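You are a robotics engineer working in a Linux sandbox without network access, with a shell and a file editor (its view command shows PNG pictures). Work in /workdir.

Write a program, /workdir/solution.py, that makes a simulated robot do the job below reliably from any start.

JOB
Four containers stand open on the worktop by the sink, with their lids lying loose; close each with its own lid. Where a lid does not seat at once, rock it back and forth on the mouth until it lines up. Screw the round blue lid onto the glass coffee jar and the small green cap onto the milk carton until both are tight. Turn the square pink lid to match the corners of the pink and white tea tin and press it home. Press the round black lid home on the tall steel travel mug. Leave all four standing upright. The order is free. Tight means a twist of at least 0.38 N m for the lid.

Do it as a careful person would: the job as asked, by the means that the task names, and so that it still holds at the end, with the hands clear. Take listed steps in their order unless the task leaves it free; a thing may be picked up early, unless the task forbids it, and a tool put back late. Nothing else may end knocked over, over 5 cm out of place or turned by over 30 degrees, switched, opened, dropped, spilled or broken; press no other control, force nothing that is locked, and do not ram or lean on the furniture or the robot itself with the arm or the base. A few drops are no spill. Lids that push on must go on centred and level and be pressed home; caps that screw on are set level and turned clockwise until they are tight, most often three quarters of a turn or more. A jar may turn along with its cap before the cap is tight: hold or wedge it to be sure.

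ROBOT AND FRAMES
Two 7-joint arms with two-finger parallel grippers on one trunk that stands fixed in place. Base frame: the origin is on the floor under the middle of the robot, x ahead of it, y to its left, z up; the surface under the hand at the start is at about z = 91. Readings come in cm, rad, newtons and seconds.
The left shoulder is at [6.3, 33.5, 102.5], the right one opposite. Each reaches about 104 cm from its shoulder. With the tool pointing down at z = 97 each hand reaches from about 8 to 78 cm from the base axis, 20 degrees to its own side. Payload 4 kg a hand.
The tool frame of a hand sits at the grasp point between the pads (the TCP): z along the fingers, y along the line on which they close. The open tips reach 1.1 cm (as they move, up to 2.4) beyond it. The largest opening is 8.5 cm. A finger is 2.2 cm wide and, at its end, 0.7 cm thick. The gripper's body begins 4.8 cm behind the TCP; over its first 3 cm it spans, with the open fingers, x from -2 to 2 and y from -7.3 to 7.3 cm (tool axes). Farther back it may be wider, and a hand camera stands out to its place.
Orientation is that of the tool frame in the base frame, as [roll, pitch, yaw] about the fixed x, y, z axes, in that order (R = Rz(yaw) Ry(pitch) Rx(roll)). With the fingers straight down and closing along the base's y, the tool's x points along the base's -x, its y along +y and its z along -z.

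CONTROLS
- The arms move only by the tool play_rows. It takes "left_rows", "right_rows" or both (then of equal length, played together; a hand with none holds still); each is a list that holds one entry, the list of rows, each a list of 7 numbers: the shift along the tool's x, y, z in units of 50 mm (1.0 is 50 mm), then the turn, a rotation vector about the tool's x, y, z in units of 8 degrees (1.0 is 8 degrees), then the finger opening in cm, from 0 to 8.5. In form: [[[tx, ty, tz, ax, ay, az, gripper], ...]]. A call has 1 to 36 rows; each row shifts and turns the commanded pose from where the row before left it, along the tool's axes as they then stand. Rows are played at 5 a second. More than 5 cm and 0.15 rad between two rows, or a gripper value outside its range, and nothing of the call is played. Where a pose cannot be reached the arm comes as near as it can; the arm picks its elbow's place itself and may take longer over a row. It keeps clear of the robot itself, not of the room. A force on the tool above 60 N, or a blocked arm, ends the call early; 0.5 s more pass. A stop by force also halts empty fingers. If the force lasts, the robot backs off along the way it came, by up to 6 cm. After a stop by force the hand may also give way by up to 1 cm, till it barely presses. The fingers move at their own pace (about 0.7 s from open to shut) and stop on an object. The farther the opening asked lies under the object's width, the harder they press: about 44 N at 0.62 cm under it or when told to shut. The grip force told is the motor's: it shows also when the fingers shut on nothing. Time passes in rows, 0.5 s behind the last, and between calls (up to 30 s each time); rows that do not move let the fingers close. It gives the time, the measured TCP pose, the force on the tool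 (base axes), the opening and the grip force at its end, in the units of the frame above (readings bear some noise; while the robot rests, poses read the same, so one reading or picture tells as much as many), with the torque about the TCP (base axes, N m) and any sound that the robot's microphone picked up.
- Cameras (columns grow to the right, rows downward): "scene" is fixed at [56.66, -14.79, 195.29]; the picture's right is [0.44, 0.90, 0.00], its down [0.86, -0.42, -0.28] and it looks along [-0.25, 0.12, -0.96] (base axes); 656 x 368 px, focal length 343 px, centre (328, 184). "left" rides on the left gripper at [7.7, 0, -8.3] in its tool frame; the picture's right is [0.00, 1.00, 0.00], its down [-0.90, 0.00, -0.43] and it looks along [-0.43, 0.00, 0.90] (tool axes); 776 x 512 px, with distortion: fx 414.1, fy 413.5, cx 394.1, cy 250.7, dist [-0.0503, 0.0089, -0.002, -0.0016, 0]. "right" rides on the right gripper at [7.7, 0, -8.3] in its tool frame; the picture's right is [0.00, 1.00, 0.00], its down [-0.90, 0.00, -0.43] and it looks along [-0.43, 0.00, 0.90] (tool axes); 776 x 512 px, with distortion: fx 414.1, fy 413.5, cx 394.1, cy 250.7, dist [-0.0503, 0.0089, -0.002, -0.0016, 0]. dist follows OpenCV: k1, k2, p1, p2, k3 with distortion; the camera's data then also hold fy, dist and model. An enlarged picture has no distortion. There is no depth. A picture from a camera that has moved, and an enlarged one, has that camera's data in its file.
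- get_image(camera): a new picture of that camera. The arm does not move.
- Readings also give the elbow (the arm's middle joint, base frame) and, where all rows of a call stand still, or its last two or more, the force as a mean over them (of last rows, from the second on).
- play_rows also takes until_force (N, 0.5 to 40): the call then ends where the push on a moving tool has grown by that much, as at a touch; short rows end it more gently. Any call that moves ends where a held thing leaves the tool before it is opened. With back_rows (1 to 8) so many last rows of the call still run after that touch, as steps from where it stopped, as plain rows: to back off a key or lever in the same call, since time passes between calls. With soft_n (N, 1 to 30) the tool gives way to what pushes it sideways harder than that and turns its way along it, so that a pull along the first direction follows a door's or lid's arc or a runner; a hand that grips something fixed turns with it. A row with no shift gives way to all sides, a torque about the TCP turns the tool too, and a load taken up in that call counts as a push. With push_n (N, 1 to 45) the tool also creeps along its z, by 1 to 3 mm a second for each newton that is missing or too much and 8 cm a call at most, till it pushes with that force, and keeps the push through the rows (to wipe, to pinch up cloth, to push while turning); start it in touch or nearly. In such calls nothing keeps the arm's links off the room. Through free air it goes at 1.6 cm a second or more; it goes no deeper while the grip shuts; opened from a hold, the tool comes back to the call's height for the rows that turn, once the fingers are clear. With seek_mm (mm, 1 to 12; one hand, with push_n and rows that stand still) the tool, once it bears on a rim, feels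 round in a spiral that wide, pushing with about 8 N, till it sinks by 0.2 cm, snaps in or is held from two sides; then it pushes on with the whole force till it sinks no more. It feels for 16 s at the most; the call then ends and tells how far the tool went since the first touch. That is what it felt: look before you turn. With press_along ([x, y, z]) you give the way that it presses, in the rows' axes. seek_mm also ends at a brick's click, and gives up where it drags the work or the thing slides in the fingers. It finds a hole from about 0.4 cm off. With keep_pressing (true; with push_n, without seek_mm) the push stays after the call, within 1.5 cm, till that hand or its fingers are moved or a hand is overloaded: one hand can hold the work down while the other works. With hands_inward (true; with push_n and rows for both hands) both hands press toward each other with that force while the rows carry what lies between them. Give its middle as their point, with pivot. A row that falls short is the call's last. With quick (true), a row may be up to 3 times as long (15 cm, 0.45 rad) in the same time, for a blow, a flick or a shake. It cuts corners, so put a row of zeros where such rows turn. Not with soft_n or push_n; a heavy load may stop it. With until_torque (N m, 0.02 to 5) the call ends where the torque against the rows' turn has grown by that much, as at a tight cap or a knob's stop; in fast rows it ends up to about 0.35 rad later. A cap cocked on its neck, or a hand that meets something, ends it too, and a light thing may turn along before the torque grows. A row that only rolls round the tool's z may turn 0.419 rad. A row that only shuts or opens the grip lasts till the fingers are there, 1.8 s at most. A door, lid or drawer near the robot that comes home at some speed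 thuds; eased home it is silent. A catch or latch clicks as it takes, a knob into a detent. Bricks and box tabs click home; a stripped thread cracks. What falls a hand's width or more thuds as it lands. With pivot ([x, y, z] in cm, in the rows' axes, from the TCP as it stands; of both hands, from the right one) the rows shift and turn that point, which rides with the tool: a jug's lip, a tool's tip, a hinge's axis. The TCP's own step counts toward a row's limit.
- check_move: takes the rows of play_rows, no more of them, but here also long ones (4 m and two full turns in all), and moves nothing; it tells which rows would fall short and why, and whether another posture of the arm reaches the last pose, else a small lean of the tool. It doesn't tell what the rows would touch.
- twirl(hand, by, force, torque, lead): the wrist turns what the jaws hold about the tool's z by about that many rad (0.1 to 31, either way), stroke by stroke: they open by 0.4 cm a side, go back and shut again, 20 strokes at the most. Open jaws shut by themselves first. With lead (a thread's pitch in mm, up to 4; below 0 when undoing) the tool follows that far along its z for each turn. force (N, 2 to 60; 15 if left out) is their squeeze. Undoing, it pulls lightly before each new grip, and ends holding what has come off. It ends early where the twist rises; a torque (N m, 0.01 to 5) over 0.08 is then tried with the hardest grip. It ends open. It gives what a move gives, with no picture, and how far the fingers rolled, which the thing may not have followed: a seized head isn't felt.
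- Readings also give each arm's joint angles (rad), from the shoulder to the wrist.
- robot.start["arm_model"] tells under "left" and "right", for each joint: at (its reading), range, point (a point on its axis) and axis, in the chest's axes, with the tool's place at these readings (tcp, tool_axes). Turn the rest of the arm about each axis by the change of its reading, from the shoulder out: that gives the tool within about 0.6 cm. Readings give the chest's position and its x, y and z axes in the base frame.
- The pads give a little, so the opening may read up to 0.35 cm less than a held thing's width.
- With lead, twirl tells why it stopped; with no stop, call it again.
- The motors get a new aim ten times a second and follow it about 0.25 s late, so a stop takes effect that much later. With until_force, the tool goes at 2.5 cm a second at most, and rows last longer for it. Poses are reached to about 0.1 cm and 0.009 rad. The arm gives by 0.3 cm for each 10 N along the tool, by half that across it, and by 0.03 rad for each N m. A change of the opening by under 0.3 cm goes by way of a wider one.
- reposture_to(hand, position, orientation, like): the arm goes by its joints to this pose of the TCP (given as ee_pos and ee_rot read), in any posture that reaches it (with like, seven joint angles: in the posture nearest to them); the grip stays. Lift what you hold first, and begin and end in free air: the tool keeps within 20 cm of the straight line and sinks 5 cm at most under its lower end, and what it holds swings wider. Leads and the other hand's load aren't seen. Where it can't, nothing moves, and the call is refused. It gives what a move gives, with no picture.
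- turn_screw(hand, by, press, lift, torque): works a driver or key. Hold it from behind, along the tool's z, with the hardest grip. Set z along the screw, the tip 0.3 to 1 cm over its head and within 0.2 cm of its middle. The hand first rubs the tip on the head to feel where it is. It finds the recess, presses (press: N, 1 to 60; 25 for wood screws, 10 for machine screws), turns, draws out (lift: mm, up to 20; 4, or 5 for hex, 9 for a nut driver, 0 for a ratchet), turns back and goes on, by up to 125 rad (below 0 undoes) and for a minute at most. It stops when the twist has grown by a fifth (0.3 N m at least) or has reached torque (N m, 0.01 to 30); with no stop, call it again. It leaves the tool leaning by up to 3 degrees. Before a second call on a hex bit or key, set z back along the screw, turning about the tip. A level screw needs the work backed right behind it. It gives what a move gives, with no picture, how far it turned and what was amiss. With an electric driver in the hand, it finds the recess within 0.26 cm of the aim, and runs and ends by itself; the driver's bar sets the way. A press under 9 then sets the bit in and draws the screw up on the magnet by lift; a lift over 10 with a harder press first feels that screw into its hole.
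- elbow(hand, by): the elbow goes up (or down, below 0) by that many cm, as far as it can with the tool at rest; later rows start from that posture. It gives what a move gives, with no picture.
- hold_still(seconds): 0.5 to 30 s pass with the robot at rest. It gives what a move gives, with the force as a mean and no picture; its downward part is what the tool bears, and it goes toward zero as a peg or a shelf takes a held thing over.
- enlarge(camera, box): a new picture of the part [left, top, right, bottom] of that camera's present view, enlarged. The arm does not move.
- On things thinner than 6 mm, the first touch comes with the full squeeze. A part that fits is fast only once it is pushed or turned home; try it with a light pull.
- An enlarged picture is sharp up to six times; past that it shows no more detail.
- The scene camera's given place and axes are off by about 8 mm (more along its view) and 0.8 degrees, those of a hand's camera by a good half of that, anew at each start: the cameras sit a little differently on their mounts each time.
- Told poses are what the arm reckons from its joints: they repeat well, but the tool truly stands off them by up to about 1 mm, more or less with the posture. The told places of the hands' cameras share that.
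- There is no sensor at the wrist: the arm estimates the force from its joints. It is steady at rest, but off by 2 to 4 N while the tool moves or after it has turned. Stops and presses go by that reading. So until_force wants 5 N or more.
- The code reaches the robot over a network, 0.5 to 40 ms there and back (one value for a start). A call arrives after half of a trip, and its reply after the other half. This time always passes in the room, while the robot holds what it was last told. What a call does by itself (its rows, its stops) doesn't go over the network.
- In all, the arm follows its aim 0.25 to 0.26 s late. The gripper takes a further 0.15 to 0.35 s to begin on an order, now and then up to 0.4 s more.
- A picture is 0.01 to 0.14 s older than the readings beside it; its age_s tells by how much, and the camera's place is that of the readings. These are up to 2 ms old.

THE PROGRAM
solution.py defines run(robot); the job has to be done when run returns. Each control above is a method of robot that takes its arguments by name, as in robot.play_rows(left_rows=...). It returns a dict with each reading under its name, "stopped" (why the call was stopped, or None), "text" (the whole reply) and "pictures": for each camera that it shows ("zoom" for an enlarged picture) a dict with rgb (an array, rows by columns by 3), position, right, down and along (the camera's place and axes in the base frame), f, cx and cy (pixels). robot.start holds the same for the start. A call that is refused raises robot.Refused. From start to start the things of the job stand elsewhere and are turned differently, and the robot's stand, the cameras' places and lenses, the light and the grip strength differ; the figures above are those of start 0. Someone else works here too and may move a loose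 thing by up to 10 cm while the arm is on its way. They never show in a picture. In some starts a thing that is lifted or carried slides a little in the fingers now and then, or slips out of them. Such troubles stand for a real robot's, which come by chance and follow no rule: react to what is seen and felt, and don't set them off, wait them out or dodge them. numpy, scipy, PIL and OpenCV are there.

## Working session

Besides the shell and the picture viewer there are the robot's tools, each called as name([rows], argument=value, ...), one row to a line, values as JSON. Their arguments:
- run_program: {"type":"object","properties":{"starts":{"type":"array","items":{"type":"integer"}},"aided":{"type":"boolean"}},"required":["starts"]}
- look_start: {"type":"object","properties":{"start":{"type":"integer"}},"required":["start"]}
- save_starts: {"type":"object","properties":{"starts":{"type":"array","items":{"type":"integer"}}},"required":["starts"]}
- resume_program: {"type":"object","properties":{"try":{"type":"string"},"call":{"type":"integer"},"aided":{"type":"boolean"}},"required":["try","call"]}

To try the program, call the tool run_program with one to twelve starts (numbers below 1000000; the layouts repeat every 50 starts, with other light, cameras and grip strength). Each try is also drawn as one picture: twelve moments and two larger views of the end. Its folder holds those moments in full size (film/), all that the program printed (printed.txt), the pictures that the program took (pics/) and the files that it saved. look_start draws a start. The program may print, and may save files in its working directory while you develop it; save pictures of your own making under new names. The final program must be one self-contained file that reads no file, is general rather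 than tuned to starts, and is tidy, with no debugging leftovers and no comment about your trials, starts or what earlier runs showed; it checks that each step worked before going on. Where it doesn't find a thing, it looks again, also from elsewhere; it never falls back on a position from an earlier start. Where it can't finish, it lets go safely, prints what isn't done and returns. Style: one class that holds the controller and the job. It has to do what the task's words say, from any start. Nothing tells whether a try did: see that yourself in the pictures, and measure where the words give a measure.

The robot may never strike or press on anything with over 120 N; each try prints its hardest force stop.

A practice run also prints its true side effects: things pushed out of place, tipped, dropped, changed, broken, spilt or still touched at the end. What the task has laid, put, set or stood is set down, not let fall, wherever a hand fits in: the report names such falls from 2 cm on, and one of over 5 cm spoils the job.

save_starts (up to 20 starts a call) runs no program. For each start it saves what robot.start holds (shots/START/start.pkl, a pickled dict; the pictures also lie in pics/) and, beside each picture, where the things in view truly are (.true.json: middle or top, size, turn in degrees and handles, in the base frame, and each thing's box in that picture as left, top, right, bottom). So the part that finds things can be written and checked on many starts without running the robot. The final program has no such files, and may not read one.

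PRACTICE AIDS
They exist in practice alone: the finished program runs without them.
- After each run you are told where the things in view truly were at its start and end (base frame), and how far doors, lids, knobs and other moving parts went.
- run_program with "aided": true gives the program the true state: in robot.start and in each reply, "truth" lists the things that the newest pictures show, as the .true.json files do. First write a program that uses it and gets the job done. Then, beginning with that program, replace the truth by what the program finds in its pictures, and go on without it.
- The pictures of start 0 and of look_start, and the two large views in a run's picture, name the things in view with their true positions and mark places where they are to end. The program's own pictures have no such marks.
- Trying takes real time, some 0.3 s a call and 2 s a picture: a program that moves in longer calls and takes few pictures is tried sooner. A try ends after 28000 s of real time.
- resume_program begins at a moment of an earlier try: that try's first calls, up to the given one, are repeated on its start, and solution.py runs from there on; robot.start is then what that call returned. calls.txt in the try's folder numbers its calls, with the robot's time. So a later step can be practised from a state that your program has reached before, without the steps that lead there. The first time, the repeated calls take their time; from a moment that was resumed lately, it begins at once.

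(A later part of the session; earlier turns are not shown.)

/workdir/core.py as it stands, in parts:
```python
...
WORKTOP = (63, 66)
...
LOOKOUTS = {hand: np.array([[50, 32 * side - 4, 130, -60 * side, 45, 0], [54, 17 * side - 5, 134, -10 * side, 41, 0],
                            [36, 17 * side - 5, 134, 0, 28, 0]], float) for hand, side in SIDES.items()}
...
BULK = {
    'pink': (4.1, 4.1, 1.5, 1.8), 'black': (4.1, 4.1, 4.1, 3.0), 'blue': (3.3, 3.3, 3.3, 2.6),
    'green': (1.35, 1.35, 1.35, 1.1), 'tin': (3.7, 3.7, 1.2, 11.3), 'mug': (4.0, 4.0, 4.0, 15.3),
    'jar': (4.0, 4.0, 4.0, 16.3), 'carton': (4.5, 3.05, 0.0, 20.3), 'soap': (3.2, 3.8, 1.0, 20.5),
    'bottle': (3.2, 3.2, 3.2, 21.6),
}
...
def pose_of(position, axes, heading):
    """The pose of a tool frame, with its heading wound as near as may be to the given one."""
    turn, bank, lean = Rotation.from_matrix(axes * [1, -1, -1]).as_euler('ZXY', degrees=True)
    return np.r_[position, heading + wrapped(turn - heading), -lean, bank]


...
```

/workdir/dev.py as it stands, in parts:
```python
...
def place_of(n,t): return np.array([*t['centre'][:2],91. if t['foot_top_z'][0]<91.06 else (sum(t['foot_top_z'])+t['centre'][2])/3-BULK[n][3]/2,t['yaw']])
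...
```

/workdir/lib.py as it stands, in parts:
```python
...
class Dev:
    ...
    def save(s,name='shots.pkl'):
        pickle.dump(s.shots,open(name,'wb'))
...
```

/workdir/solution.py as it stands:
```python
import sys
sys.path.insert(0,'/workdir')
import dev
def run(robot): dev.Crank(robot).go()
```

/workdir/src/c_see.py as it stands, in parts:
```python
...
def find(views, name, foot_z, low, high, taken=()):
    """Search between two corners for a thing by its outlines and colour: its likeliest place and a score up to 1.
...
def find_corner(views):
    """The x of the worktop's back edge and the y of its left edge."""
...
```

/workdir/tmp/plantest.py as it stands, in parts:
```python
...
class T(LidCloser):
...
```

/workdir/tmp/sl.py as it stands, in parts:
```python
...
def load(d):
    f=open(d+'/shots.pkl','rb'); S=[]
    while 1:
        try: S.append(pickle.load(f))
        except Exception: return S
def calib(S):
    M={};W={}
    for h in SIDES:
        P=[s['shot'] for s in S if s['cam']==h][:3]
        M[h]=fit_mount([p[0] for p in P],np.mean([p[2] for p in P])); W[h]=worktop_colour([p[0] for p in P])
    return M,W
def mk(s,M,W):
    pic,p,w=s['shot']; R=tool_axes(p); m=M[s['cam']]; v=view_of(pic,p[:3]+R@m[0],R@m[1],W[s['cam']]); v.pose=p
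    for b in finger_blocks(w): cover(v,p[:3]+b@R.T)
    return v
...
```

resume_program(try="029_start27", call=379, aided=true)

```text
start 27: the program ran to its end; ended at 888 s after 118 calls; force stops 0; side effects: none; picture: runs/034_start27/film.png
truly, at the start (base frame, cm): coffee jar middle [43.4, -17.6, 99.1], turned 45.0 degrees; tea tin middle [60.3, -19.8, 96.6], turned -56.0 degrees; long life milk carton middle [42.0, -4.9, 101.1], turned -175.0 degrees; travel mug middle [37.5, 15.1, 98.6], turned -94.0 degrees; lid middle [28.0, 16.0, 92.5], turned 90.0 degrees; lid middle [28.0, 0.0, 91.5], turned 90.0 degrees; lid middle [28.0, -14.0, 92.3], turned 90.0 degrees; lid middle [30.0, -28.0, 91.9], turned 90.0 degrees; washing-up liquid pump middle [66.7, -34.5, 109.4], slid to -0.0 (shut 0.0, open 1.3); lid middle [72.0, -14.5, 112.0], turned 90.0 degrees
truly, at the end (base frame, cm): coffee jar middle [43.3, -17.1, 99.1], turned 25.0 degrees; tea tin middle [60.4, -19.8, 96.6], turned -56.0 degrees; long life milk carton middle [42.1, -5.1, 101.1], turned -175.0 degrees; travel mug middle [37.5, 15.1, 98.6], turned -95.0 degrees; lid middle [37.5, 15.1, 107.0], turned 90.0 degrees; lid middle [43.3, -17.1, 106.3], turned 146.0 degrees; washing-up liquid pump middle [66.7, -34.5, 109.4], slid to -0.0 (shut 0.0, open 1.3)
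truly, parts that move: washing-up liquid pump slides from 0 (shut) to 13 (open) mm: -0 at the start, -0 to -0 on the way, -0 at the end; tap spout turns from 0 (shut) to 60 (open) degrees: 0 at the start, 0 to 0 on the way, 0 at the end
{'pink': (100.8, 0, 0.0, 0), 'black': (105.5, 0, 0.0, 0), 'blue': (105.0, 0, 0.0, 0), 'green': (110.5, 0, 0.0, 0)}
blue 0.62 blue 0.91 blue 0.95 blue 0.99 blue 0.97 blue 0.97 blue 0.8 blue 0.76 blue turned on by 0.0
green 0.44 green 0.42 green 0.4 green 0.49 green 0.28 green 0.31 green 0.2 green 0.22 green turned on by 0.0
```

```bash
cd /workdir && grep -h "screw/swing" runs/034*/log.txt | sed 's/\[ */[/g; s/  */ /g' | cut -c1-250; grep -h "heard" runs/0{2,3}*/log.txt | grep -o "heard: [a-z]*" | sort | uniq -c; grep -h "blue lid is tight" runs/*/log.txt runs/029*/printed.txt | awk '{print $8}' | sort -n | tr '\n' ' '
```

```text
     84 heard: snap
      6 heard: thud
0.00 0.72 0.74 0.78 0.90 0.92 0.92 0.93 0.96 0.98 0.99 1.00 1.03 1.07 1.12 1.14 1.18 1.76 
```

```bash
cd /workdir && cp core.py solution.py && python -c "import solution"
```

```text
(no output)
```

run_program(starts=[28,29,30,31,32,33,34,35])

```text
start 28: the program ran to its end; ended at 694 s after 393 calls; force stops 0; side effects: none; picture: runs/035_start28/film.png
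truly, at the start (base frame, cm): coffee jar middle [61.4, -15.5, 99.1], turned -2.0 degrees; tea tin middle [49.7, -21.3, 96.6], turned -39.0 degrees; long life milk carton middle [41.0, 1.7, 101.1], turned 86.0 degrees; travel mug middle [58.2, 22.5, 98.6], turned -80.0 degrees; lid middle [33.0, 5.0, 91.5], turned 90.0 degrees; lid middle [33.0, 21.0, 92.5], turned 90.0 degrees; lid middle [33.0, -9.0, 92.3], turned 90.0 degrees; tap spout middle [70.0, -61.0, 118.2], turned to 0.0 degrees (shut 0.0, open 60.0); lid middle [35.0, -23.0, 91.9], turned 90.0 degrees; lid middle [77.0, -6.6, 112.0], turned 90.0 degrees
truly, at the end (base frame, cm): coffee jar middle [61.2, -15.4, 99.1], turned -5.0 degrees; tea tin middle [49.8, -21.2, 96.6], turned -39.0 degrees; long life milk carton middle [40.9, 1.8, 101.1], turned 84.0 degrees; travel mug middle [58.3, 22.5, 98.6], turned -80.0 degrees; lid middle [49.8, -21.2, 101.7], turned 51.0 degrees; tap spout middle [70.0, -61.0, 118.2], turned to 0.0 degrees (shut 0.0, open 60.0); lid middle [58.3, 22.5, 107.2], turned 134.0 degrees
truly, parts that move: tap spout turns from 0 (shut) to 60 (open) degrees: 0 at the start, 0 to 0 on the way, 0 at the end; washing-up liquid pump slides from 0 (shut) to 13 (open) mm: -0 at the start, -0 to -0 on the way, -0 at the end; top left service counter drawer slides from 0 (shut) to 475 (open) mm: 0 at the start, 0 to 0 on the way, 0 at the end; second left service counter drawer slides from 0 (shut) to 475 (open) mm: 0 at the start, 0 to 0 on the way, 0 at the end
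The pink lid is pressed home, with a snap.
The black lid is pressed home, with a snap.
The blue lid is tight: it bore 0.92 N m after strokes of 280 degrees.
The green cap is tight: it bore 0.63 N m after strokes of 359 degrees.

start 29: the program ran to its end; ended at 905 s after 499 calls; force stops 0; side effects: none; picture: runs/035_start29/film.png
truly, at the start (base frame, cm): coffee jar middle [60.1, 6.2, 99.1], turned 2.0 degrees; tea tin middle [50.5, -14.2, 96.6], turned 149.0 degrees; long life milk carton middle [48.1, 9.1, 101.1], turned 0.0 degrees; travel mug middle [58.4, 19.6, 98.6], turned 40.0 degrees; lid middle [33.0, 26.0, 92.5], turned 90.0 degrees; lid middle [33.0, -4.0, 92.3], turned 90.0 degrees; lid middle [35.0, -18.0, 91.9], turned 90.0 degrees; lid middle [33.0, 10.0, 91.5], turned 90.0 degrees; washing-up liquid pump middle [66.3, -15.0, 109.4], slid to -0.0 (shut 0.0, open 1.3); washing-up liquid middle [67.4, -15.0, 98.6], turned 90.0 degrees; lid middle [71.6, 5.0, 112.0], turned 90.0 degrees
truly, at the end (base frame, cm): coffee jar middle [59.8, 6.3, 99.1], turned -3.0 degrees; tea tin middle [50.7, -14.0, 96.6], turned 148.0 degrees; long life milk carton middle [48.0, 8.9, 101.1], turned -1.0 degrees; travel mug middle [58.4, 19.6, 98.6], turned 40.0 degrees
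truly, parts that move: washing-up liquid pump slides from 0 (shut) to 13 (open) mm: -0 at the start, -0 to -0 on the way, -0 at the end; tap spout turns from 0 (shut) to 60 (open) degrees: 0 at the start, 0 to 0 on the way, 0 at the end
The pink lid is pressed home, with a snap.
Trouble with the black lid: it slipped out of the fingers.
The black lid is pressed home, with a snap.
The blue lid is tight: it bore 0.95 N m after strokes of 285 degrees.
The green cap is tight: it bore 0.80 N m after strokes of 344 degrees.

start 30: the program ran to its end; ended at 865 s after 543 calls; force stops 0; side effects: none; picture: runs/035_start30/film.png
truly, at the start (base frame, cm): coffee jar middle [53.1, 17.7, 99.1], turned -43.0 degrees; tea tin middle [40.7, -18.4, 96.6], turned -138.0 degrees; long life milk carton middle [35.1, 11.7, 101.1], turned 74.0 degrees; travel mug middle [44.3, 29.9, 98.6], turned 108.0 degrees; lid middle [28.0, 26.0, 92.5], turned 90.0 degrees; washing-up liquid pump middle [62.9, -15.0, 109.4], slid to -0.0 (shut 0.0, open 1.3); lid middle [28.0, 10.0, 91.5], turned 90.0 degrees; lid middle [28.0, -4.0, 92.3], turned 90.0 degrees; lid middle [30.0, -18.0, 91.9], turned 90.0 degrees; lid middle [68.2, 5.0, 112.0], turned 90.0 degrees; washing-up liquid middle [64.0, -15.0, 98.6], turned 90.0 degrees; water bottle middle [68.2, 5.0, 101.6], turned 90.0 degrees
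truly, at the end (base frame, cm): coffee jar middle [53.0, 17.7, 99.1], turned -46.0 degrees; tea tin middle [40.8, -18.4, 96.6], turned -138.0 degrees; long life milk carton middle [35.1, 11.7, 101.1], turned 74.0 degrees; travel mug middle [44.3, 29.9, 98.6], turned 108.0 degrees; lid middle [44.3, 29.9, 107.0], turned 121.0 degrees; tap spout middle [65.0, -56.0, 118.2], turned to 0.0 degrees (shut 0.0, open 60.0); lid middle [40.8, -18.4, 101.7], turned 133.0 degrees; lid middle [53.0, 17.7, 106.3], turned -152.0 degrees
truly, parts that move: washing-up liquid pump slides from 0 (shut) to 13 (open) mm: -0 at the start, -0 to -0 on the way, -0 at the end; tap spout turns from 0 (shut) to 60 (open) degrees: 0 at the start, 0 to 0 on the way, 0 at the end; top left service counter drawer slides from 0 (shut) to 475 (open) mm: 0 at the start, 0 to 0 on the way, 0 at the end; second left service counter drawer slides from 0 (shut) to 475 (open) mm: 0 at the start, 0 to 0 on the way, 0 at the end; tap lever turns from 0 (shut) to 40 (open) degrees: -0 at the start, -0 to -0 on the way, -0 at the end
The pink lid is pressed home, with a snap.
The black lid is pressed home, with a snap.
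The blue lid is tight: it bore 0.77 N m after strokes of 276 degrees.
Trouble with the green cap: there is no way to pick it up.
Trouble with the green cap: there is no way to pick it up.
Trouble with the green cap: there is no way to pick it up.
Trouble with the green cap: there is no way to pick it up.
Trouble with the green cap: there is no way to pick it up.
Trouble with the green cap: there is no way to pick it up.
Trouble with the green cap: there is no way to pick it up.
Trouble with the green cap: there is no way to pick it up.
Not done: the milk carton is not closed with the green cap.

start 31: the program ran to its end; ended at 696 s after 397 calls; force stops 0; side effects: none; picture: runs/035_start31/film.png
truly, at the start (base frame, cm): coffee jar middle [43.4, 1.2, 99.1], turned -76.0 degrees; tea tin middle [49.1, -33.1, 96.6], turned -125.0 degrees; long life milk carton middle [62.9, -11.0, 101.1], turned -46.0 degrees; travel mug middle [63.7, 7.0, 98.6], turned 148.0 degrees; lid middle [35.0, -28.0, 91.9], turned 90.0 degrees; lid middle [33.0, -14.0, 92.3], turned 90.0 degrees; lid middle [33.0, 0.0, 91.5], turned 90.0 degrees; lid middle [33.0, 16.0, 92.5], turned 90.0 degrees; lid middle [77.0, -10.8, 112.0], turned 90.0 degrees; washing-up liquid pump middle [71.7, -30.8, 109.4], slid to -0.0 (shut 0.0, open 1.3)
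truly, at the end (base frame, cm): coffee jar middle [43.3, 1.4, 99.1], turned -86.0 degrees; tea tin middle [49.2, -33.1, 96.6], turned -125.0 degrees; long life milk carton middle [62.7, -11.0, 101.1], turned -48.0 degrees; travel mug middle [63.7, 7.0, 98.6], turned 148.0 degrees; lid middle [49.2, -33.1, 101.7], turned 55.0 degrees
truly, parts that move: washing-up liquid pump slides from 0 (shut) to 13 (open) mm: -0 at the start, -0 to -0 on the way, -0 at the end; tap spout turns from 0 (shut) to 60 (open) degrees: 0 at the start, 0 to 0 on the way, 0 at the end; top left service counter drawer slides from 0 (shut) to 475 (open) mm: 0 at the start, 0 to 0 on the way, 0 at the end; second left service counter drawer slides from 0 (shut) to 475 (open) mm: 0 at the start, 0 to 0 on the way, 0 at the end
The pink lid is pressed home, with a snap.
The black lid is pressed home, with a snap.
The blue lid is tight: it bore 0.89 N m after strokes of 292 degrees.
The green cap is tight: it bore 0.89 N m after strokes of 351 degrees.

start 32: the program ran to its end; ended at 785 s after 457 calls; force stops 0; side effects: none; picture: runs/035_start32/film.png
truly, at the start (base frame, cm): coffee jar middle [53.4, -28.6, 99.1], turned -122.0 degrees; tea tin middle [64.3, -9.4, 96.6], turned 52.0 degrees; long life milk carton middle [58.7, 8.2, 101.1], turned -140.0 degrees; travel mug middle [72.8, 11.4, 98.6], turned -112.0 degrees; lid middle [38.0, -14.0, 92.3], turned 90.0 degrees; lid middle [38.0, 16.0, 92.5], turned 90.0 degrees; lid middle [40.0, -28.0, 91.9], turned 90.0 degrees; lid middle [38.0, 0.0, 91.5], turned 90.0 degrees
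truly, at the end (base frame, cm): coffee jar middle [53.3, -28.7, 99.1], turned -126.0 degrees; tea tin middle [64.3, -9.4, 96.6], turned 52.0 degrees; long life milk carton middle [58.6, 8.5, 101.1], turned -140.0 degrees; travel mug middle [72.8, 11.4, 98.6], turned -112.0 degrees; lid middle [53.3, -28.7, 106.3], turned 131.0 degrees
truly, parts that move: tap spout turns from 0 (shut) to 60 (open) degrees: 0 at the start, 0 to 0 on the way, 0 at the end; washing-up liquid pump slides from 0 (shut) to 13 (open) mm: -0 at the start, -0 to -0 on the way, -0 at the end; top left service counter drawer slides from 0 (shut) to 475 (open) mm: 0 at the start, 0 to 0 on the way, 0 at the end; second left service counter drawer slides from 0 (shut) to 475 (open) mm: 0 at the start, 0 to 0 on the way, 0 at the end
The pink lid is pressed home, with a snap.
The black lid is pressed home, with a snap.
The blue lid is tight: it bore 0.91 N m after strokes of 278 degrees.
The green cap is tight: it bore 0.94 N m after strokes of 261 degrees.

start 33: the program ran to its end; ended at 747 s after 431 calls; force stops 0; side effects: none; picture: runs/035_start33/film.png
truly, at the start (base frame, cm): coffee jar middle [46.6, -11.4, 99.1], turned -116.0 degrees; tea tin middle [61.4, -10.9, 96.6], turned 99.0 degrees; long life milk carton middle [61.4, 13.8, 101.1], turned 164.0 degrees; travel mug middle [46.1, 23.5, 98.6], turned -61.0 degrees; lid middle [33.0, -9.0, 92.3], turned 90.0 degrees; lid middle [35.0, -23.0, 91.9], turned 90.0 degrees; lid middle [33.0, 21.0, 92.5], turned 90.0 degrees; lid middle [33.0, 5.0, 91.5], turned 90.0 degrees; washing-up liquid pump middle [71.7, -23.3, 109.4], slid to -0.0 (shut 0.0, open 1.3); lid middle [77.0, -3.3, 112.0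], turned 90.0 degrees
truly, at the end (base frame, cm): coffee jar middle [46.7, -11.4, 99.1], turned -119.0 degrees; tea tin middle [61.4, -10.9, 96.6], turned 99.0 degrees; long life milk carton middle [61.2, 13.9, 101.1], turned 162.0 degrees; travel mug middle [46.1, 23.5, 98.6], turned -61.0 degrees; lid middle [46.1, 23.5, 107.0], turned 90.0 degrees; tap spout middle [70.0, -61.0, 118.2], turned to 0.0 degrees (shut 0.0, open 60.0)
truly, parts that move: washing-up liquid pump slides from 0 (shut) to 13 (open) mm: -0 at the start, -0 to -0 on the way, -0 at the end; tap spout turns from 0 (shut) to 60 (open) degrees: 0 at the start, 0 to 0 on the way, 0 at the end; top left service counter drawer slides from 0 (shut) to 475 (open) mm: 0 at the start, 0 to 0 on the way, 0 at the end; second left service counter drawer slides from 0 (shut) to 475 (open) mm: 0 at the start, 0 to 0 on the way, 0 at the end
The pink lid is pressed home, with a snap.
The black lid is pressed home, with a snap.
The blue lid is tight: it bore 1.37 N m after strokes of 279 degrees.
The green cap is tight: it bore 1.06 N m after strokes of 257 degrees.

start 34: the program ran to its end; ended at 698 s after 398 calls; force stops 0; side effects: none; picture: runs/035_start34/film.png
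truly, at the start (base frame, cm): coffee jar middle [63.5, 3.9, 99.1], turned -30.0 degrees; tea tin middle [53.5, -25.8, 96.6], turned -14.0 degrees; long life milk carton middle [39.5, -2.0, 101.1], turned -83.0 degrees; travel mug middle [58.5, 21.8, 98.6], turned 153.0 degrees; lid middle [33.0, -14.0, 92.3], turned 90.0 degrees; lid middle [33.0, 16.0, 92.5], turned 90.0 degrees; lid middle [33.0, 0.0, 91.5], turned 90.0 degrees; lid middle [35.0, -28.0, 91.9], turned 90.0 degrees; washing-up liquid pump middle [71.7, -29.0, 109.4], slid to -0.0 (shut 0.0, open 1.3); lid middle [77.0, -9.0, 112.0], turned 90.0 degrees
truly, at the end (base frame, cm): coffee jar middle [63.6, 4.0, 99.1], turned -39.0 degrees; tea tin middle [53.5, -25.8, 96.6], turned -14.0 degrees; long life milk carton middle [39.8, -1.8, 101.1], turned -88.0 degrees; travel mug middle [58.5, 21.8, 98.6], turned 153.0 degrees; lid middle [53.5, -25.8, 101.7], turned 76.0 degrees; lid middle [58.5, 21.8, 107.0], turned 150.0 degrees
truly, parts that move: washing-up liquid pump slides from 0 (shut) to 13 (open) mm: -0 at the start, -0 to -0 on the way, -0 at the end; tap spout turns from 0 (shut) to 60 (open) degrees: 0 at the start, 0 to 0 on the way, 0 at the end; top left service counter drawer slides from 0 (shut) to 475 (open) mm: 0 at the start, 0 to 0 on the way, 0 at the end; second left service counter drawer slides from 0 (shut) to 475 (open) mm: 0 at the start, 0 to 0 on the way, 0 at the end
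The pink lid is pressed home, with a snap.
The black lid is pressed home, with a snap.
The blue lid is tight: it bore 1.35 N m after strokes of 286 degrees.
The green cap is tight: it bore 0.87 N m after strokes of 291 degrees.

start 35: the program ran to its end; ended at 2350 s after 1207 calls; force stops 0; side effects: none; picture: runs/035_start35/film.png
truly, at the start (base frame, cm): coffee jar middle [54.5, -14.0, 99.1], turned 10.0 degrees; tea tin middle [41.5, -29.1, 96.6], turned 23.0 degrees; long life milk carton middle [61.2, 4.4, 101.1], turned -133.0 degrees; travel mug middle [59.3, 18.1, 98.6], turned 118.0 degrees; lid middle [28.0, 21.0, 92.5], turned 90.0 degrees; lid middle [28.0, 5.0, 91.5], turned 90.0 degrees; lid middle [30.0, -23.0, 91.9], turned 90.0 degrees; lid middle [28.0, -9.0, 92.3], turned 90.0 degrees; washing-up liquid pump middle [66.7, -25.5, 109.4], slid to -0.0 (shut 0.0, open 1.3); lid middle [72.0, -5.5, 112.0], turned 90.0 degrees
truly, at the end (base frame, cm): coffee jar middle [54.5, -14.0, 99.1], turned 11.0 degrees; tea tin middle [41.8, -29.5, 96.6], turned 25.0 degrees; long life milk carton middle [61.1, 4.2, 101.1], turned -136.0 degrees; travel mug middle [59.3, 18.1, 98.6], turned 118.0 degrees; tap spout middle [65.0, -61.1, 118.2], turned to 0.0 degrees (shut 0.0, open 60.0); lid middle [37.0, -19.9, 91.9], turned 91.0 degrees
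truly, parts that move: washing-up liquid pump slides from 0 (shut) to 13 (open) mm: -0 at the start, -0 to -0 on the way, -0 at the end; tap spout turns from 0 (shut) to 60 (open) degrees: 0 at the start, 0 to 0 on the way, 0 at the end; top left service counter drawer slides from 0 (shut) to 475 (open) mm: 0 at the start, 0 to 0 on the way, 0 at the end; second left service counter drawer slides from 0 (shut) to 475 (open) mm: 0 at the start, 0 to 0 on the way, 0 at the end; third left service counter drawer slides from 0 (shut) to 475 (open) mm: 0 at the start, 0 to 0 on the way, 0 at the end
Trouble with the pink lid: the tea tin is not where it was.
Trouble with the pink lid: the tea tin is not where it was.
Trouble with the pink lid: the right hand touched something on its way.
Trouble with the pink lid: the tea tin is not where it was.
The black lid is pressed home, with a snap.
Trouble with the blue lid: the coffee jar is not to be found.
Trouble with the blue lid: the coffee jar is not to be found.
Trouble with the blue lid: the coffee jar is not to be found.
Trouble with the blue lid: the coffee jar is not to be found.
The green cap is tight: it bore 0.86 N m after strokes of 362 degrees.
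Trouble with the pink lid: the tea tin is not where it was.
Trouble with the pink lid: the tea tin is not where it was.
Trouble with the pink lid: the right hand touched something on its way.
Trouble with the pink lid: the tea tin is not where it was.
Trouble with the blue lid: the coffee jar is not to be found.
Trouble with the blue lid: the coffee jar is not to be found.
Trouble with the blue lid: the coffee jar is not to be found.
Trouble with the blue lid: the coffee jar is not to be found.
Not done: the tea tin is not closed with the pink lid.
Not done: the coffee jar is not closed with the blue lid.
```

```bash
cd /workdir; ls runs/035_start35/pics | grep png | head -14 | tr '\n' ' '; cat runs/035_start35/pics/012_left.json | tr -d ' \n'; python - <<'E'
from PIL import Image
import glob
fs=sorted(glob.glob('/workdir/runs/035_start35/pics/*.png'))[3:9]
W=Image.new('RGB',(582*3,384*2))
for i,f in enumerate(fs): W.paste(Image.open(f).resize((582,384)),(582*(i%3),384*(i//3)))
W.save('/workdir/tmp/v.png')
E
cat tmp/idt.py; cat tmp/synth.py
```

```text
000_left.png 000_right.png 000_scene.png 012_left.png 016_left.png 019_left.png 026_right.png 029_right.png 033_right.png 040_left.png 043_left.png 047_left.png 052_right.png 055_right.png {"position":[49.65,28.19,141.39],"right":[-0.8652,-0.5014,0.0005],"down":[-0.4722,0.8144,-0.3375],"along":[0.1688,-0.2923,-0.9413],"f":414.1,"cx":394.1,"cy":250.7,"fy":413.5,"dist":[-0.0503,0.0089,-0.002,-0.0016,0],"model":"radial","age_s":0.118}import sys; sys.path.insert(0,'/workdir/tmp')
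from sl import *
from plantest import T
d=glob.glob('runs/'+sys.argv[1])[0]; S=load(d); M,W=calib(S)
G=[s for s in S if 'survey' in s['tag']]; 
t=T(); t.corner=find_corner([mk(s,M,W) for s in G[:6]])
G=[s for s in G if s['n']>=int(sys.argv[2])][:6]; print([s['n'] for s in G])
V=[mk(s,M,W) for s in G]; t.places=G[0]['places']; t.closed=set(sys.argv[3].split(',')); t.seated=set(t.closed)
import core
_f=core.find
def f(v,n,*a,**k):
    r=_f(v,n,*a,**k); print(n,r[0],round(r[1],2)); return r
core.find=f
print(t.identify(V),t.seated)
tile([small(bgr(v),.55) for v in V],3)
import os; os.environ['OMP_NUM_THREADS']=os.environ['OPENBLAS_NUM_THREADS']='1'
import sys; sys.path.insert(0,'/workdir/tmp')
from plantest import *
R={'tin':(-41,-19,-62,-45),'jar':(-45,-17,-50,-22),'carton':(-42,-12,-44,-6),'mug':(-40,-14,-33,-5)}
def synth(k):
    g=np.random.default_rng(k); c=np.array([g.choice([80,85,90.]),g.choice([27,32,32,37.])])
    while 1:
        P={n:np.r_[c+[g.uniform(*r[:2]),g.uniform(*r[2:])],91,g.uniform(0,180)] for n,r in R.items()}
        so=c+([-12.2,g.uniform(-61.5,-55)] if g.random()<.75 else [g.uniform(-17.5,-8),-52])
        P['soap']=np.r_[so,91,0]; P['bottle']=P['soap']+[4.2,20,0,0]
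        d=lambda a,b:np.linalg.norm((P[a]-P[b])[:2])
        if all(d(a,b)>12 for a in R for b in R if a<b) and all(d(a,b)>10 for a in R for b in('soap','bottle')): break
    x,y=c-[50,55]; P['pink']=np.array([x,y,91,0])
    for n,e in(('blue',14),('green',28),('black',44)): P[n]=np.array([x-2,y+e,91,0])
    return P,c
def test(t,tag):
    o=[]; t0=time.time()
    for lid,c in CONTAINER_OF.items():
        w=t.plan_set(lid); w=w and cheapest(w,'')
        o.append(f"{lid[:3]} {w.hand[0]} {f(w,'lean','heading')} c{w.cost:.1f}"+' NONE'*(not w.direct) if w else lid+' NONE')
        t.places[lid]=t.mouth(c)-[0,0,HOME[lid],0]
        if lid in('blue','green'):
            w=t.plan_tighten(lid)
            if not w:
                r=t.plan_room(lid)
                if r:
                    r=cheapest(r,''); o.append(f'ROOM {r.goal[:2]-t.places[c][:2]} {r.hand} {r.lean}'); k=copy.deepcopy(t.places); t.places[c][:2]=t.places[lid][:2]=r.goal[:2]; w=t.plan_tighten(lid); t.places=k
            o.append(f"HOLD {w[0].hand[0]} {w[0].hold.astype(int).tolist()} T {f(w[0].turn,'lean','heading','swing')} s{w[0].spin} c{w[0].cost:.1f}" if w else 'HOLD NONE')
    print(tag,' | '.join(o),f'{time.time()-t0:.0f}s',flush=True)
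if __name__=='__main__':
    t=T()
    for k in eval(sys.argv[1]):
        t.places,t.corner=synth(k); test(t,k)
```

View /workdir/tmp/v.png

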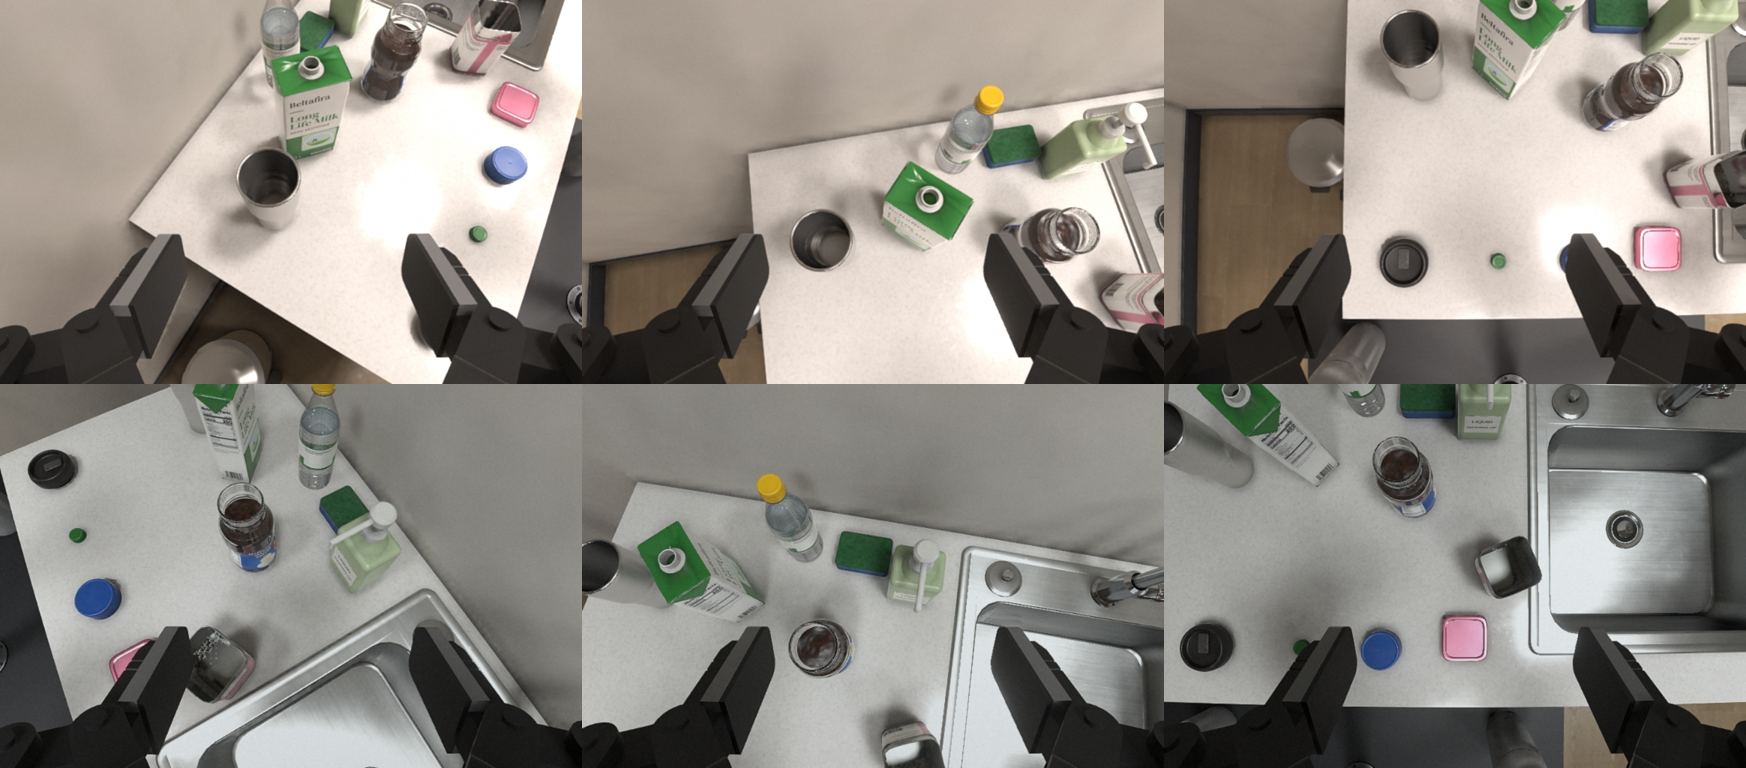

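```bash
cd /workdir/tmp && cat plantest.py | head -30; cat > sv.py <<'E'
# collects first surveys of all runs -> surveys.pkl
from sl import *
import json,re
TOLD=np.array([[0, -0.9028, -0.43], [1, 0, 0], [0, -0.43, 0.9028]])
def shot(f):
    j=json.load(open(f[:-3]+'json')); A=np.array([j['right'],j['down'],j['along']]).T@TOLD.T; A=Rotation.from_matrix(A).as_matrix()
    j['rgb']=cv2.imread(f)[...,::-1].copy(); return dict(cam=f.split('_')[-1][:-4],shot=(j,pose_of(np.array(j['position'])-A@[7.7,0,-8.3],A,0),8.5),n=int(os.path.basename(f).split('_')[0]))
def files(d): return sorted((f for f in glob.glob(d+'/pics/*.png') if '000_' not in f or '1000_' in f),key=lambda f:int(os.path.basename(f).split('_')[0]))
U={20:[69.4,-1.5,52.7,-25.9,12,73,12.1,-172,54.1,4.8,38,-9],21:[45.1,10.2,55.6,-21.8,2,57.4,-7.7,117,64.2,16,33,-4],22:[50.5,-2.4,50.7,-26.6,-68,43.3,25.7,-62,62.9,18.3,28,-9],23:[50.7,11.4,53,-17.2,172,62.9,16.9,-140,43.6,24.3,33,-9],24:[66,5.7,53.9,-22.2,-87,49,-8.4,-20,78.5,17.6,38,-9],25:[57.2,-17,59.4,-1.7,-43,34.8,11.7,-169,67.4,16.1,38,-9],26:[56.1,-6.7,50.8,-18.7,-91,44.3,7.4,-163,59.2,18,33,-4],27:[43.4,-17.6,60.3,-19.8,-56,42,-4.9,-175,37.5,15.1,28,-14],28:[61.4,-15.5,49.7,-21.3,-39,41,1.7,86,58.2,22.5,33,-9],29:[60.1,6.2,50.5,-14.2,149,48.1,9.1,0,58.4,19.6,33,-4],30:[53.1,17.7,40.7,-18.4,-138,35.1,11.7,74,44.3,29.9,28,-4],31:[43.4,1.2,49.1,-33.1,-125,62.9,-11,-46,63.7,7,33,-14],32:[53.4,-28.6,64.3,-9.4,52,58.7,8.2,-140,72.8,11.4,38,-14],33:[46.6,-11.4,61.4,-10.9,99,61.4,13.8,164,46.1,23.5,33,-9],34:[63.5,3.9,53.5,-25.8,-14,39.5,-2,-83,58.5,21.8,33,-14],35:[54.5,-14,41.5,-29.1,23,61.2,4.4,-133,59.3,18.1,28,-9]}
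def truth(k):
    u=U[k]; P=dict(jar=[*u[:2],91,0],tin=[*u[2:4],91,u[4]],carton=[*u[5:7],91,u[7]],mug=[*u[8:10],91,0],blue=[*u[10:],91,0],pink=[u[10]+2,u[11]-14,91,0],green=[u[10],u[11]+14,91,0],black=[u[10],u[11]+30,91,0])
    return {n:np.array(p,float) for n,p in P.items()}
if __name__=='__main__':
    out=pickle.load(open('surveys.pkl','rb')) if os.path.exists('surveys.pkl') else {}
    for d in sorted(glob.glob('/workdir/runs/0*'),reverse=True):
        r,k=map(int,re.findall(r'(\d+)_start(\d+)',d)[0])
        if r<16 or k in out or r in(33,34): continue
        if os.path.exists(d+'/shots.pkl'):
            S=load(d)[:6]
            if len(S)<6 or any('survey' not in s['tag'] for s in S): continue
            P={n:place_of(n,t) for n,t in S[-1]['T'].items() if n in BULK}
        elif k in U: S=[shot(f) for f in files(d)[:6]]; P=truth(k)
        else: continue
        if abs(S[0]['shot'][1]-LOOKOUTS['left'][0]).max()>2 or abs(S[2]['shot'][1]-LOOKOUTS['left'][2]).max()>2: continue
        M,W=calib(S); out[k]=dict(S=[dict(cam=s['cam'],shot=({a:b for a,b in s['shot'][0].items() if a in('rgb','f','fy','cx','cy','dist')},*s['shot'][1:])) for s in S],M=M,W=W,P=P)
        out[k]['corner']=find_corner([mk(s,M,W) for s in S])
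        for s in out[k]['S']: s['shot'][0]['rgb']=cv2.imencode('.png',np.asarray(s['shot'][0]['rgb'],np.uint8))[1]
    pickle.dump(out,open('surveys.pkl','wb')); print(sorted(out))
E
time python sv.py
cat > sv2.py <<'E'
import os; os.environ['OMP_NUM_THREADS']=os.environ['OPENBLAS_NUM_THREADS']='1'
from sl import *
cv2.setNumThreads(1)
D=pickle.load(open('/workdir/tmp/surveys.pkl','rb'))
def views(k):
    d=D[k]; return [mk(dict(cam=s['cam'],shot=({**s['shot'][0],'rgb':cv2.imdecode(s['shot'][0]['rgb'],1)},*s['shot'][1:])),d['M'],d['W']) for s in d['S']]
def job(k):
    V=views(k); P=D[k]['P']; c=D[k]['corner']; o={}
    for n in ('tin','mug','jar','carton'):
        t=find(V,n,91,P[n][:2]-.8,P[n][:2]+.8)[1]; p,s=find(V,n,91,c-WORKTOP,c-1,[(P[n],3)])
        who=min(P,key=lambda m:np.linalg.norm((P[m]-p)[:2])); s2=find(V,n,91,c-WORKTOP,c-1,[(P[m],6) for m in('tin','mug','jar','carton')])[1]
        o[n]=(t,s,who,s2)
    return k,o
if __name__=='__main__':
    import multiprocessing as mp
    for k,o in mp.Pool(2).imap(job,sorted(D)): print(k,' | '.join(f'{n} {t:.2f} {s:.2f}{w[:3]} {s2:.2f}' for n,(t,s,w,s2) in o.items()),flush=True)
E
time python sv2.py
```

```text
import sys,pickle,time,glob
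sys.path.insert(0,'/workdir')
from core import *
np.set_printoptions(precision=1,suppress=True,linewidth=200)
st=pickle.load(open('/workdir/shots/0/start.pkl','rb'))
L=pickle.load(open('/workdir/tmp/layouts.pkl','rb'))
SO={0:(67.8,-29.2),1:(77.8,-24.9),2:(81.5,-25),3:(77.8,-25.8),6:(72.8,-32.5),8:(77.8,-33.3),10:(80.2,-25),19:(81.8,-20),4:(72.8,-25),13:(77.8,-28)}
class T(LidCloser):
    def __init__(s): super().__init__(SimpleNamespace(start=st))
    def pose(s,h): return PARKED[h]
    def joints(s,h): return np.array(PARKED_JOINTS)
def layout(i):
    P={k:np.array([*L[i][k]['centre'][:2],91,L[i][k].get('yaw',0)]) for k in BULK if k in L[i]}
    x,y=P['pink'][:2]
    for k,d in(('blue',14),('green',28),('black',44)): P[k]=np.array([x-2,y+d,91,0])
    so=SO.get(i) or np.add(L[i]['washing-up liquid pump']['centre'][:2],(1.1,0))
    P['soap']=np.array([*so,91,0.]); P['bottle']=P['soap']+[4.2,20,0,0]
    return P,np.array((x+50,y+55))
def f(w,*ks): return ' '.join(f'{getattr(w,k):.0f}' for k in ks)
def test(t,tag):
    o=[]; t0=time.time()
    for lid,c in CONTAINER_OF.items():
        w=t.plan_set(lid) if 'set' in sys.argv else 0
        if w!=0: o.append(f"{lid[:3]} {w[0].hand[0]} {f(w[0],'lean','heading')}>{f(w[0].put,'heading','distance')} c{w[0].cost:.1f}" if w else lid+' NONE')
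        t.places[lid]=t.mouth(c)-[0,0,HOME[lid],0]
        if lid in('blue','green'):
            w=t.plan_tighten(lid)
            o.append(f"HOLD {w[0].hand[0]} {w[0].hold.astype(int).tolist()} T {f(w[0].turn,'lean','heading','swing')} s{w[0].spin} c{w[0].cost:.1f}" if w else 'HOLD NONE')
    print(tag,' | '.join(o),f'{time.time()-t0:.0f}s',flush=True)
if __name__=='__main__':
[0, 1, 2, 6, 10, 11, 16, 18, 19, 20, 21, 22, 23, 24, 25, 26, 27, 28, 29, 30, 31, 32, 33, 34, 35, 50, 51, 52, 53, 54, 55, 56, 57, 58, 59, 60, 61, 62, 63, 64, 65, 66, 67, 68, 69, 101, 103, 104, 106, 110, 113, 115, 117, 119, 153]
0 tin 0.74 0.54jar 0.42 | mug 0.98 0.44tin 0.42 | jar 0.56 0.19bla 0.19 | carton 0.95 0.43car 0.39
1 tin 0.78 0.68jar 0.47 | mug 0.98 0.53bla 0.53 | jar 0.60 0.27bla 0.27 | carton 0.95 0.36car 0.26
2 tin 0.87 0.59jar 0.54 | mug 0.97 0.45jar 0.43 | jar 0.65 0.29bla 0.29 | carton 0.94 0.37car 0.26
6 tin 0.77 0.59jar 0.48 | mug 0.97 0.58tin 0.42 | jar 0.56 0.21bla 0.21 | carton 0.96 0.37car 0.22
10 tin 0.78 0.58jar 0.45 | mug 0.98 0.50tin 0.47 | jar 0.38 0.37mug 0.29 | carton 0.91 0.41car 0.40
11 tin 0.87 0.55jar 0.42 | mug 0.98 0.60bla 0.60 | jar 0.56 0.46mug 0.25 | carton 0.94 0.33car 0.25
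16 tin 0.86 0.66jar 0.44 | mug 0.97 0.54bla 0.54 | jar 0.57 0.33bla 0.33 | carton 0.96 0.42car 0.35
18 tin 0.87 0.56jar 0.47 | mug 0.98 0.58bla 0.58 | jar 0.54 0.36bla 0.36 | carton 0.94 0.36car 0.24
19 tin 0.95 0.67jar 0.55 | mug 0.96 0.66bla 0.66 | jar 0.61 0.46bla 0.46 | carton 0.94 0.33car 0.21
20 tin 0.84 0.64jar 0.64 | mug 0.98 0.58bla 0.58 | jar 0.54 0.30mug 0.30 | carton 0.90 0.36car 0.29
21 tin 0.91 0.62jar 0.55 | mug 0.98 0.76bla 0.76 | jar 0.60 0.32bla 0.32 | carton 0.94 0.36car 0.28
22 tin 0.84 0.74jar 0.49 | mug 0.98 0.53bla 0.53 | jar 0.69 0.25bla 0.25 | carton 0.94 0.41car 0.29
23 tin 0.94 0.58jar 0.44 | mug 0.97 0.58bla 0.58 | jar 0.55 0.32mug 0.25 | carton 0.91 0.38car 0.25
24 tin 0.91 0.58jar 0.58 | mug 0.98 0.71bla 0.71 | jar 0.60 0.34bla 0.34 | carton 0.94 0.36car 0.21
25 tin 0.89 0.63jar 0.50 | mug 0.97 0.64bla 0.64 | jar 0.67 0.39mug 0.20 | carton 0.94 0.44car 0.35
26 tin 0.87 0.66jar 0.47 | mug 0.97 0.70bla 0.70 | jar 0.62 0.17jar 0.13 | carton 0.91 0.36car 0.21
27 tin 0.80 0.57jar 0.46 | mug 0.98 0.41tin 0.41 | jar 0.49 0.37mug 0.31 | carton 0.95 0.39car 0.29
28 tin 0.86 0.67jar 0.44 | mug 0.96 0.62bla 0.62 | jar 0.63 0.26mug 0.24 | carton 0.94 0.38car 0.25
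29 tin 0.95 0.53jar 0.49 | mug 0.97 0.72bla 0.72 | jar 0.53 0.46bla 0.46 | carton 0.94 0.39car 0.21
30 tin 0.85 0.62jar 0.57 | mug 0.95 0.70bla 0.70 | jar 0.56 0.36mug 0.21 | carton 0.93 0.41car 0.38
31 tin 0.63 0.56jar 0.50 | mug 0.95 0.59tin 0.39 | jar 0.59 0.27bla 0.27 | carton 0.91 0.35car 0.23
32 tin 0.91 0.54jar 0.51 | mug 0.97 0.55jar 0.44 | jar 0.58 0.30bla 0.30 | carton 0.94 0.38car 0.26
33 tin 0.94 0.67jar 0.45 | mug 0.97 0.70bla 0.70 | jar 0.66 0.35bla 0.35 | carton 0.96 0.37car 0.21
34 tin 0.86 0.55jar 0.46 | mug 0.97 0.58tin 0.42 | jar 0.53 0.44mug 0.41 | carton 0.92 0.34car 0.27
35 tin 0.53 0.62jar 0.51 | mug 0.96 0.64bla 0.64 | jar 0.65 0.29bla 0.29 | carton 0.93 0.37car 0.25
50 tin 0.78 0.52jar 0.43 | mug 0.98 0.46tin 0.45 | jar 0.51 0.29mug 0.27 | carton 0.94 0.43car 0.39
51 tin 0.76 0.69jar 0.47 | mug 0.97 0.56bla 0.56 | jar 0.54 0.22bla 0.22 | carton 0.94 0.37car 0.27
52 tin 0.90 0.64jar 0.54 | mug 0.98 0.44bla 0.44 | jar 0.67 0.32bla 0.32 | carton 0.95 0.36car 0.26
53 tin 0.92 0.66jar 0.42 | mug 0.96 0.61bla 0.61 | jar 0.64 0.39mug 0.27 | carton 0.95 0.36car 0.24
54 tin 0.97 0.65jar 0.47 | mug 0.97 0.46bla 0.46 | jar 0.58 0.25bla 0.25 | carton 0.96 0.42car 0.27
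55 tin 0.82 0.61bla 0.61 | mug 0.96 0.50bla 0.50 | jar 0.55 0.31bla 0.31 | carton 0.96 0.40car 0.28
56 tin 0.77 0.56jar 0.49 | mug 0.98 0.57tin 0.42 | jar 0.53 0.18jar 0.18 | carton 0.95 0.37car 0.22
57 tin 0.82 0.65jar 0.59 | mug 0.97 0.66bla 0.66 | jar 0.51 0.21bla 0.21 | carton 0.94 0.40car 0.31
58 tin 0.91 0.64jar 0.54 | mug 0.98 0.42jar 0.38 | jar 0.62 0.29bla 0.29 | carton 0.95 0.37car 0.26
59 tin 0.76 0.71jar 0.43 | mug 0.97 0.66tin 0.40 | jar 0.64 0.35mug 0.33 | carton 0.95 0.41car 0.30
60 tin 0.81 0.64jar 0.41 | mug 0.98 0.57tin 0.45 | jar 0.58 0.33bla 0.33 | carton 0.96 0.40car 0.40
61 tin 0.88 0.64jar 0.48 | mug 0.97 0.70bla 0.70 | jar 0.59 0.35bla 0.35 | carton 0.95 0.34car 0.26
62 tin 0.91 0.65jar 0.52 | mug 0.98 0.57bla 0.57 | jar 0.65 0.33bla 0.33 | carton 0.94 0.35car 0.26
63 tin 0.88 0.54jar 0.48 | mug 0.98 0.61bla 0.61 | jar 0.62 0.53mug 0.26 | carton 0.95 0.41car 0.36
64 tin 0.84 0.64jar 0.58 | mug 0.98 0.71bla 0.71 | jar 0.64 0.31mug 0.30 | carton 0.96 0.39car 0.27
65 tin 0.93 0.64jar 0.43 | mug 0.98 0.56bla 0.56 | jar 0.65 0.23bla 0.23 | carton 0.94 0.36car 0.20
66 tin 0.86 0.67jar 0.44 | mug 0.98 0.60bla 0.60 | jar 0.59 0.49bla 0.49 | carton 0.96 0.43car 0.36
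67 tin 0.87 0.63jar 0.50 | mug 0.98 0.54bla 0.54 | jar 0.63 0.46mug 0.35 | carton 0.88 0.34car 0.24
68 tin 0.83 0.57jar 0.44 | mug 0.97 0.63bla 0.63 | jar 0.55 0.40bla 0.40 | carton 0.94 0.36car 0.22
69 tin 0.94 0.67jar 0.58 | mug 0.98 0.61bla 0.61 | jar 0.55 0.49mug 0.22 | carton 0.93 0.32car 0.21
101 tin 0.75 0.67jar 0.47 | mug 0.97 0.62bla 0.62 | jar 0.55 0.41mug 0.31 | carton 0.95 0.35car 0.26
103 tin 0.94 0.66jar 0.42 | mug 0.97 0.64bla 0.64 | jar 0.71 0.43mug 0.29 | carton 0.96 0.36car 0.23
104 tin 0.97 0.67jar 0.46 | mug 0.98 0.53bla 0.53 | jar 0.57 0.37mug 0.23 | carton 0.96 0.40car 0.28
106 tin 0.79 0.55jar 0.50 | mug 0.98 0.57tin 0.42 | jar 0.50 0.19bla 0.19 | carton 0.96 0.37car 0.27
110 tin 0.84 0.66jar 0.40 | mug 0.98 0.57tin 0.40 | jar 0.61 0.41bla 0.41 | carton 0.95 0.40car 0.39
113 tin 0.88 0.58jar 0.42 | mug 0.98 0.57bla 0.57 | jar 0.62 0.40mug 0.27 | carton 0.96 0.42car 0.33
115 tin 0.95 0.63jar 0.51 | mug 0.97 0.62bla 0.62 | jar 0.63 0.27bla 0.27 | carton 0.96 0.36car 0.25
117 tin 0.91 0.64jar 0.50 | mug 0.95 0.47bla 0.47 | jar 0.62 0.24jar 0.17 | carton 0.87 0.33car 0.24
119 tin 0.93 0.69jar 0.53 | mug 0.96 0.64bla 0.64 | jar 0.66 0.44mug 0.32 | carton 0.94 0.34car 0.20
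153 tin 0.91 0.63jar 0.48 | mug 0.98 0.62bla 0.62 | jar 0.65 0.31mug 0.25 | carton 0.94 0.35car 0.22
real	1m16.802s
user	1m2.368s
sys	0m10.594s

real	1m30.586s
user	2m55.672s
sys	0m1.138s
```

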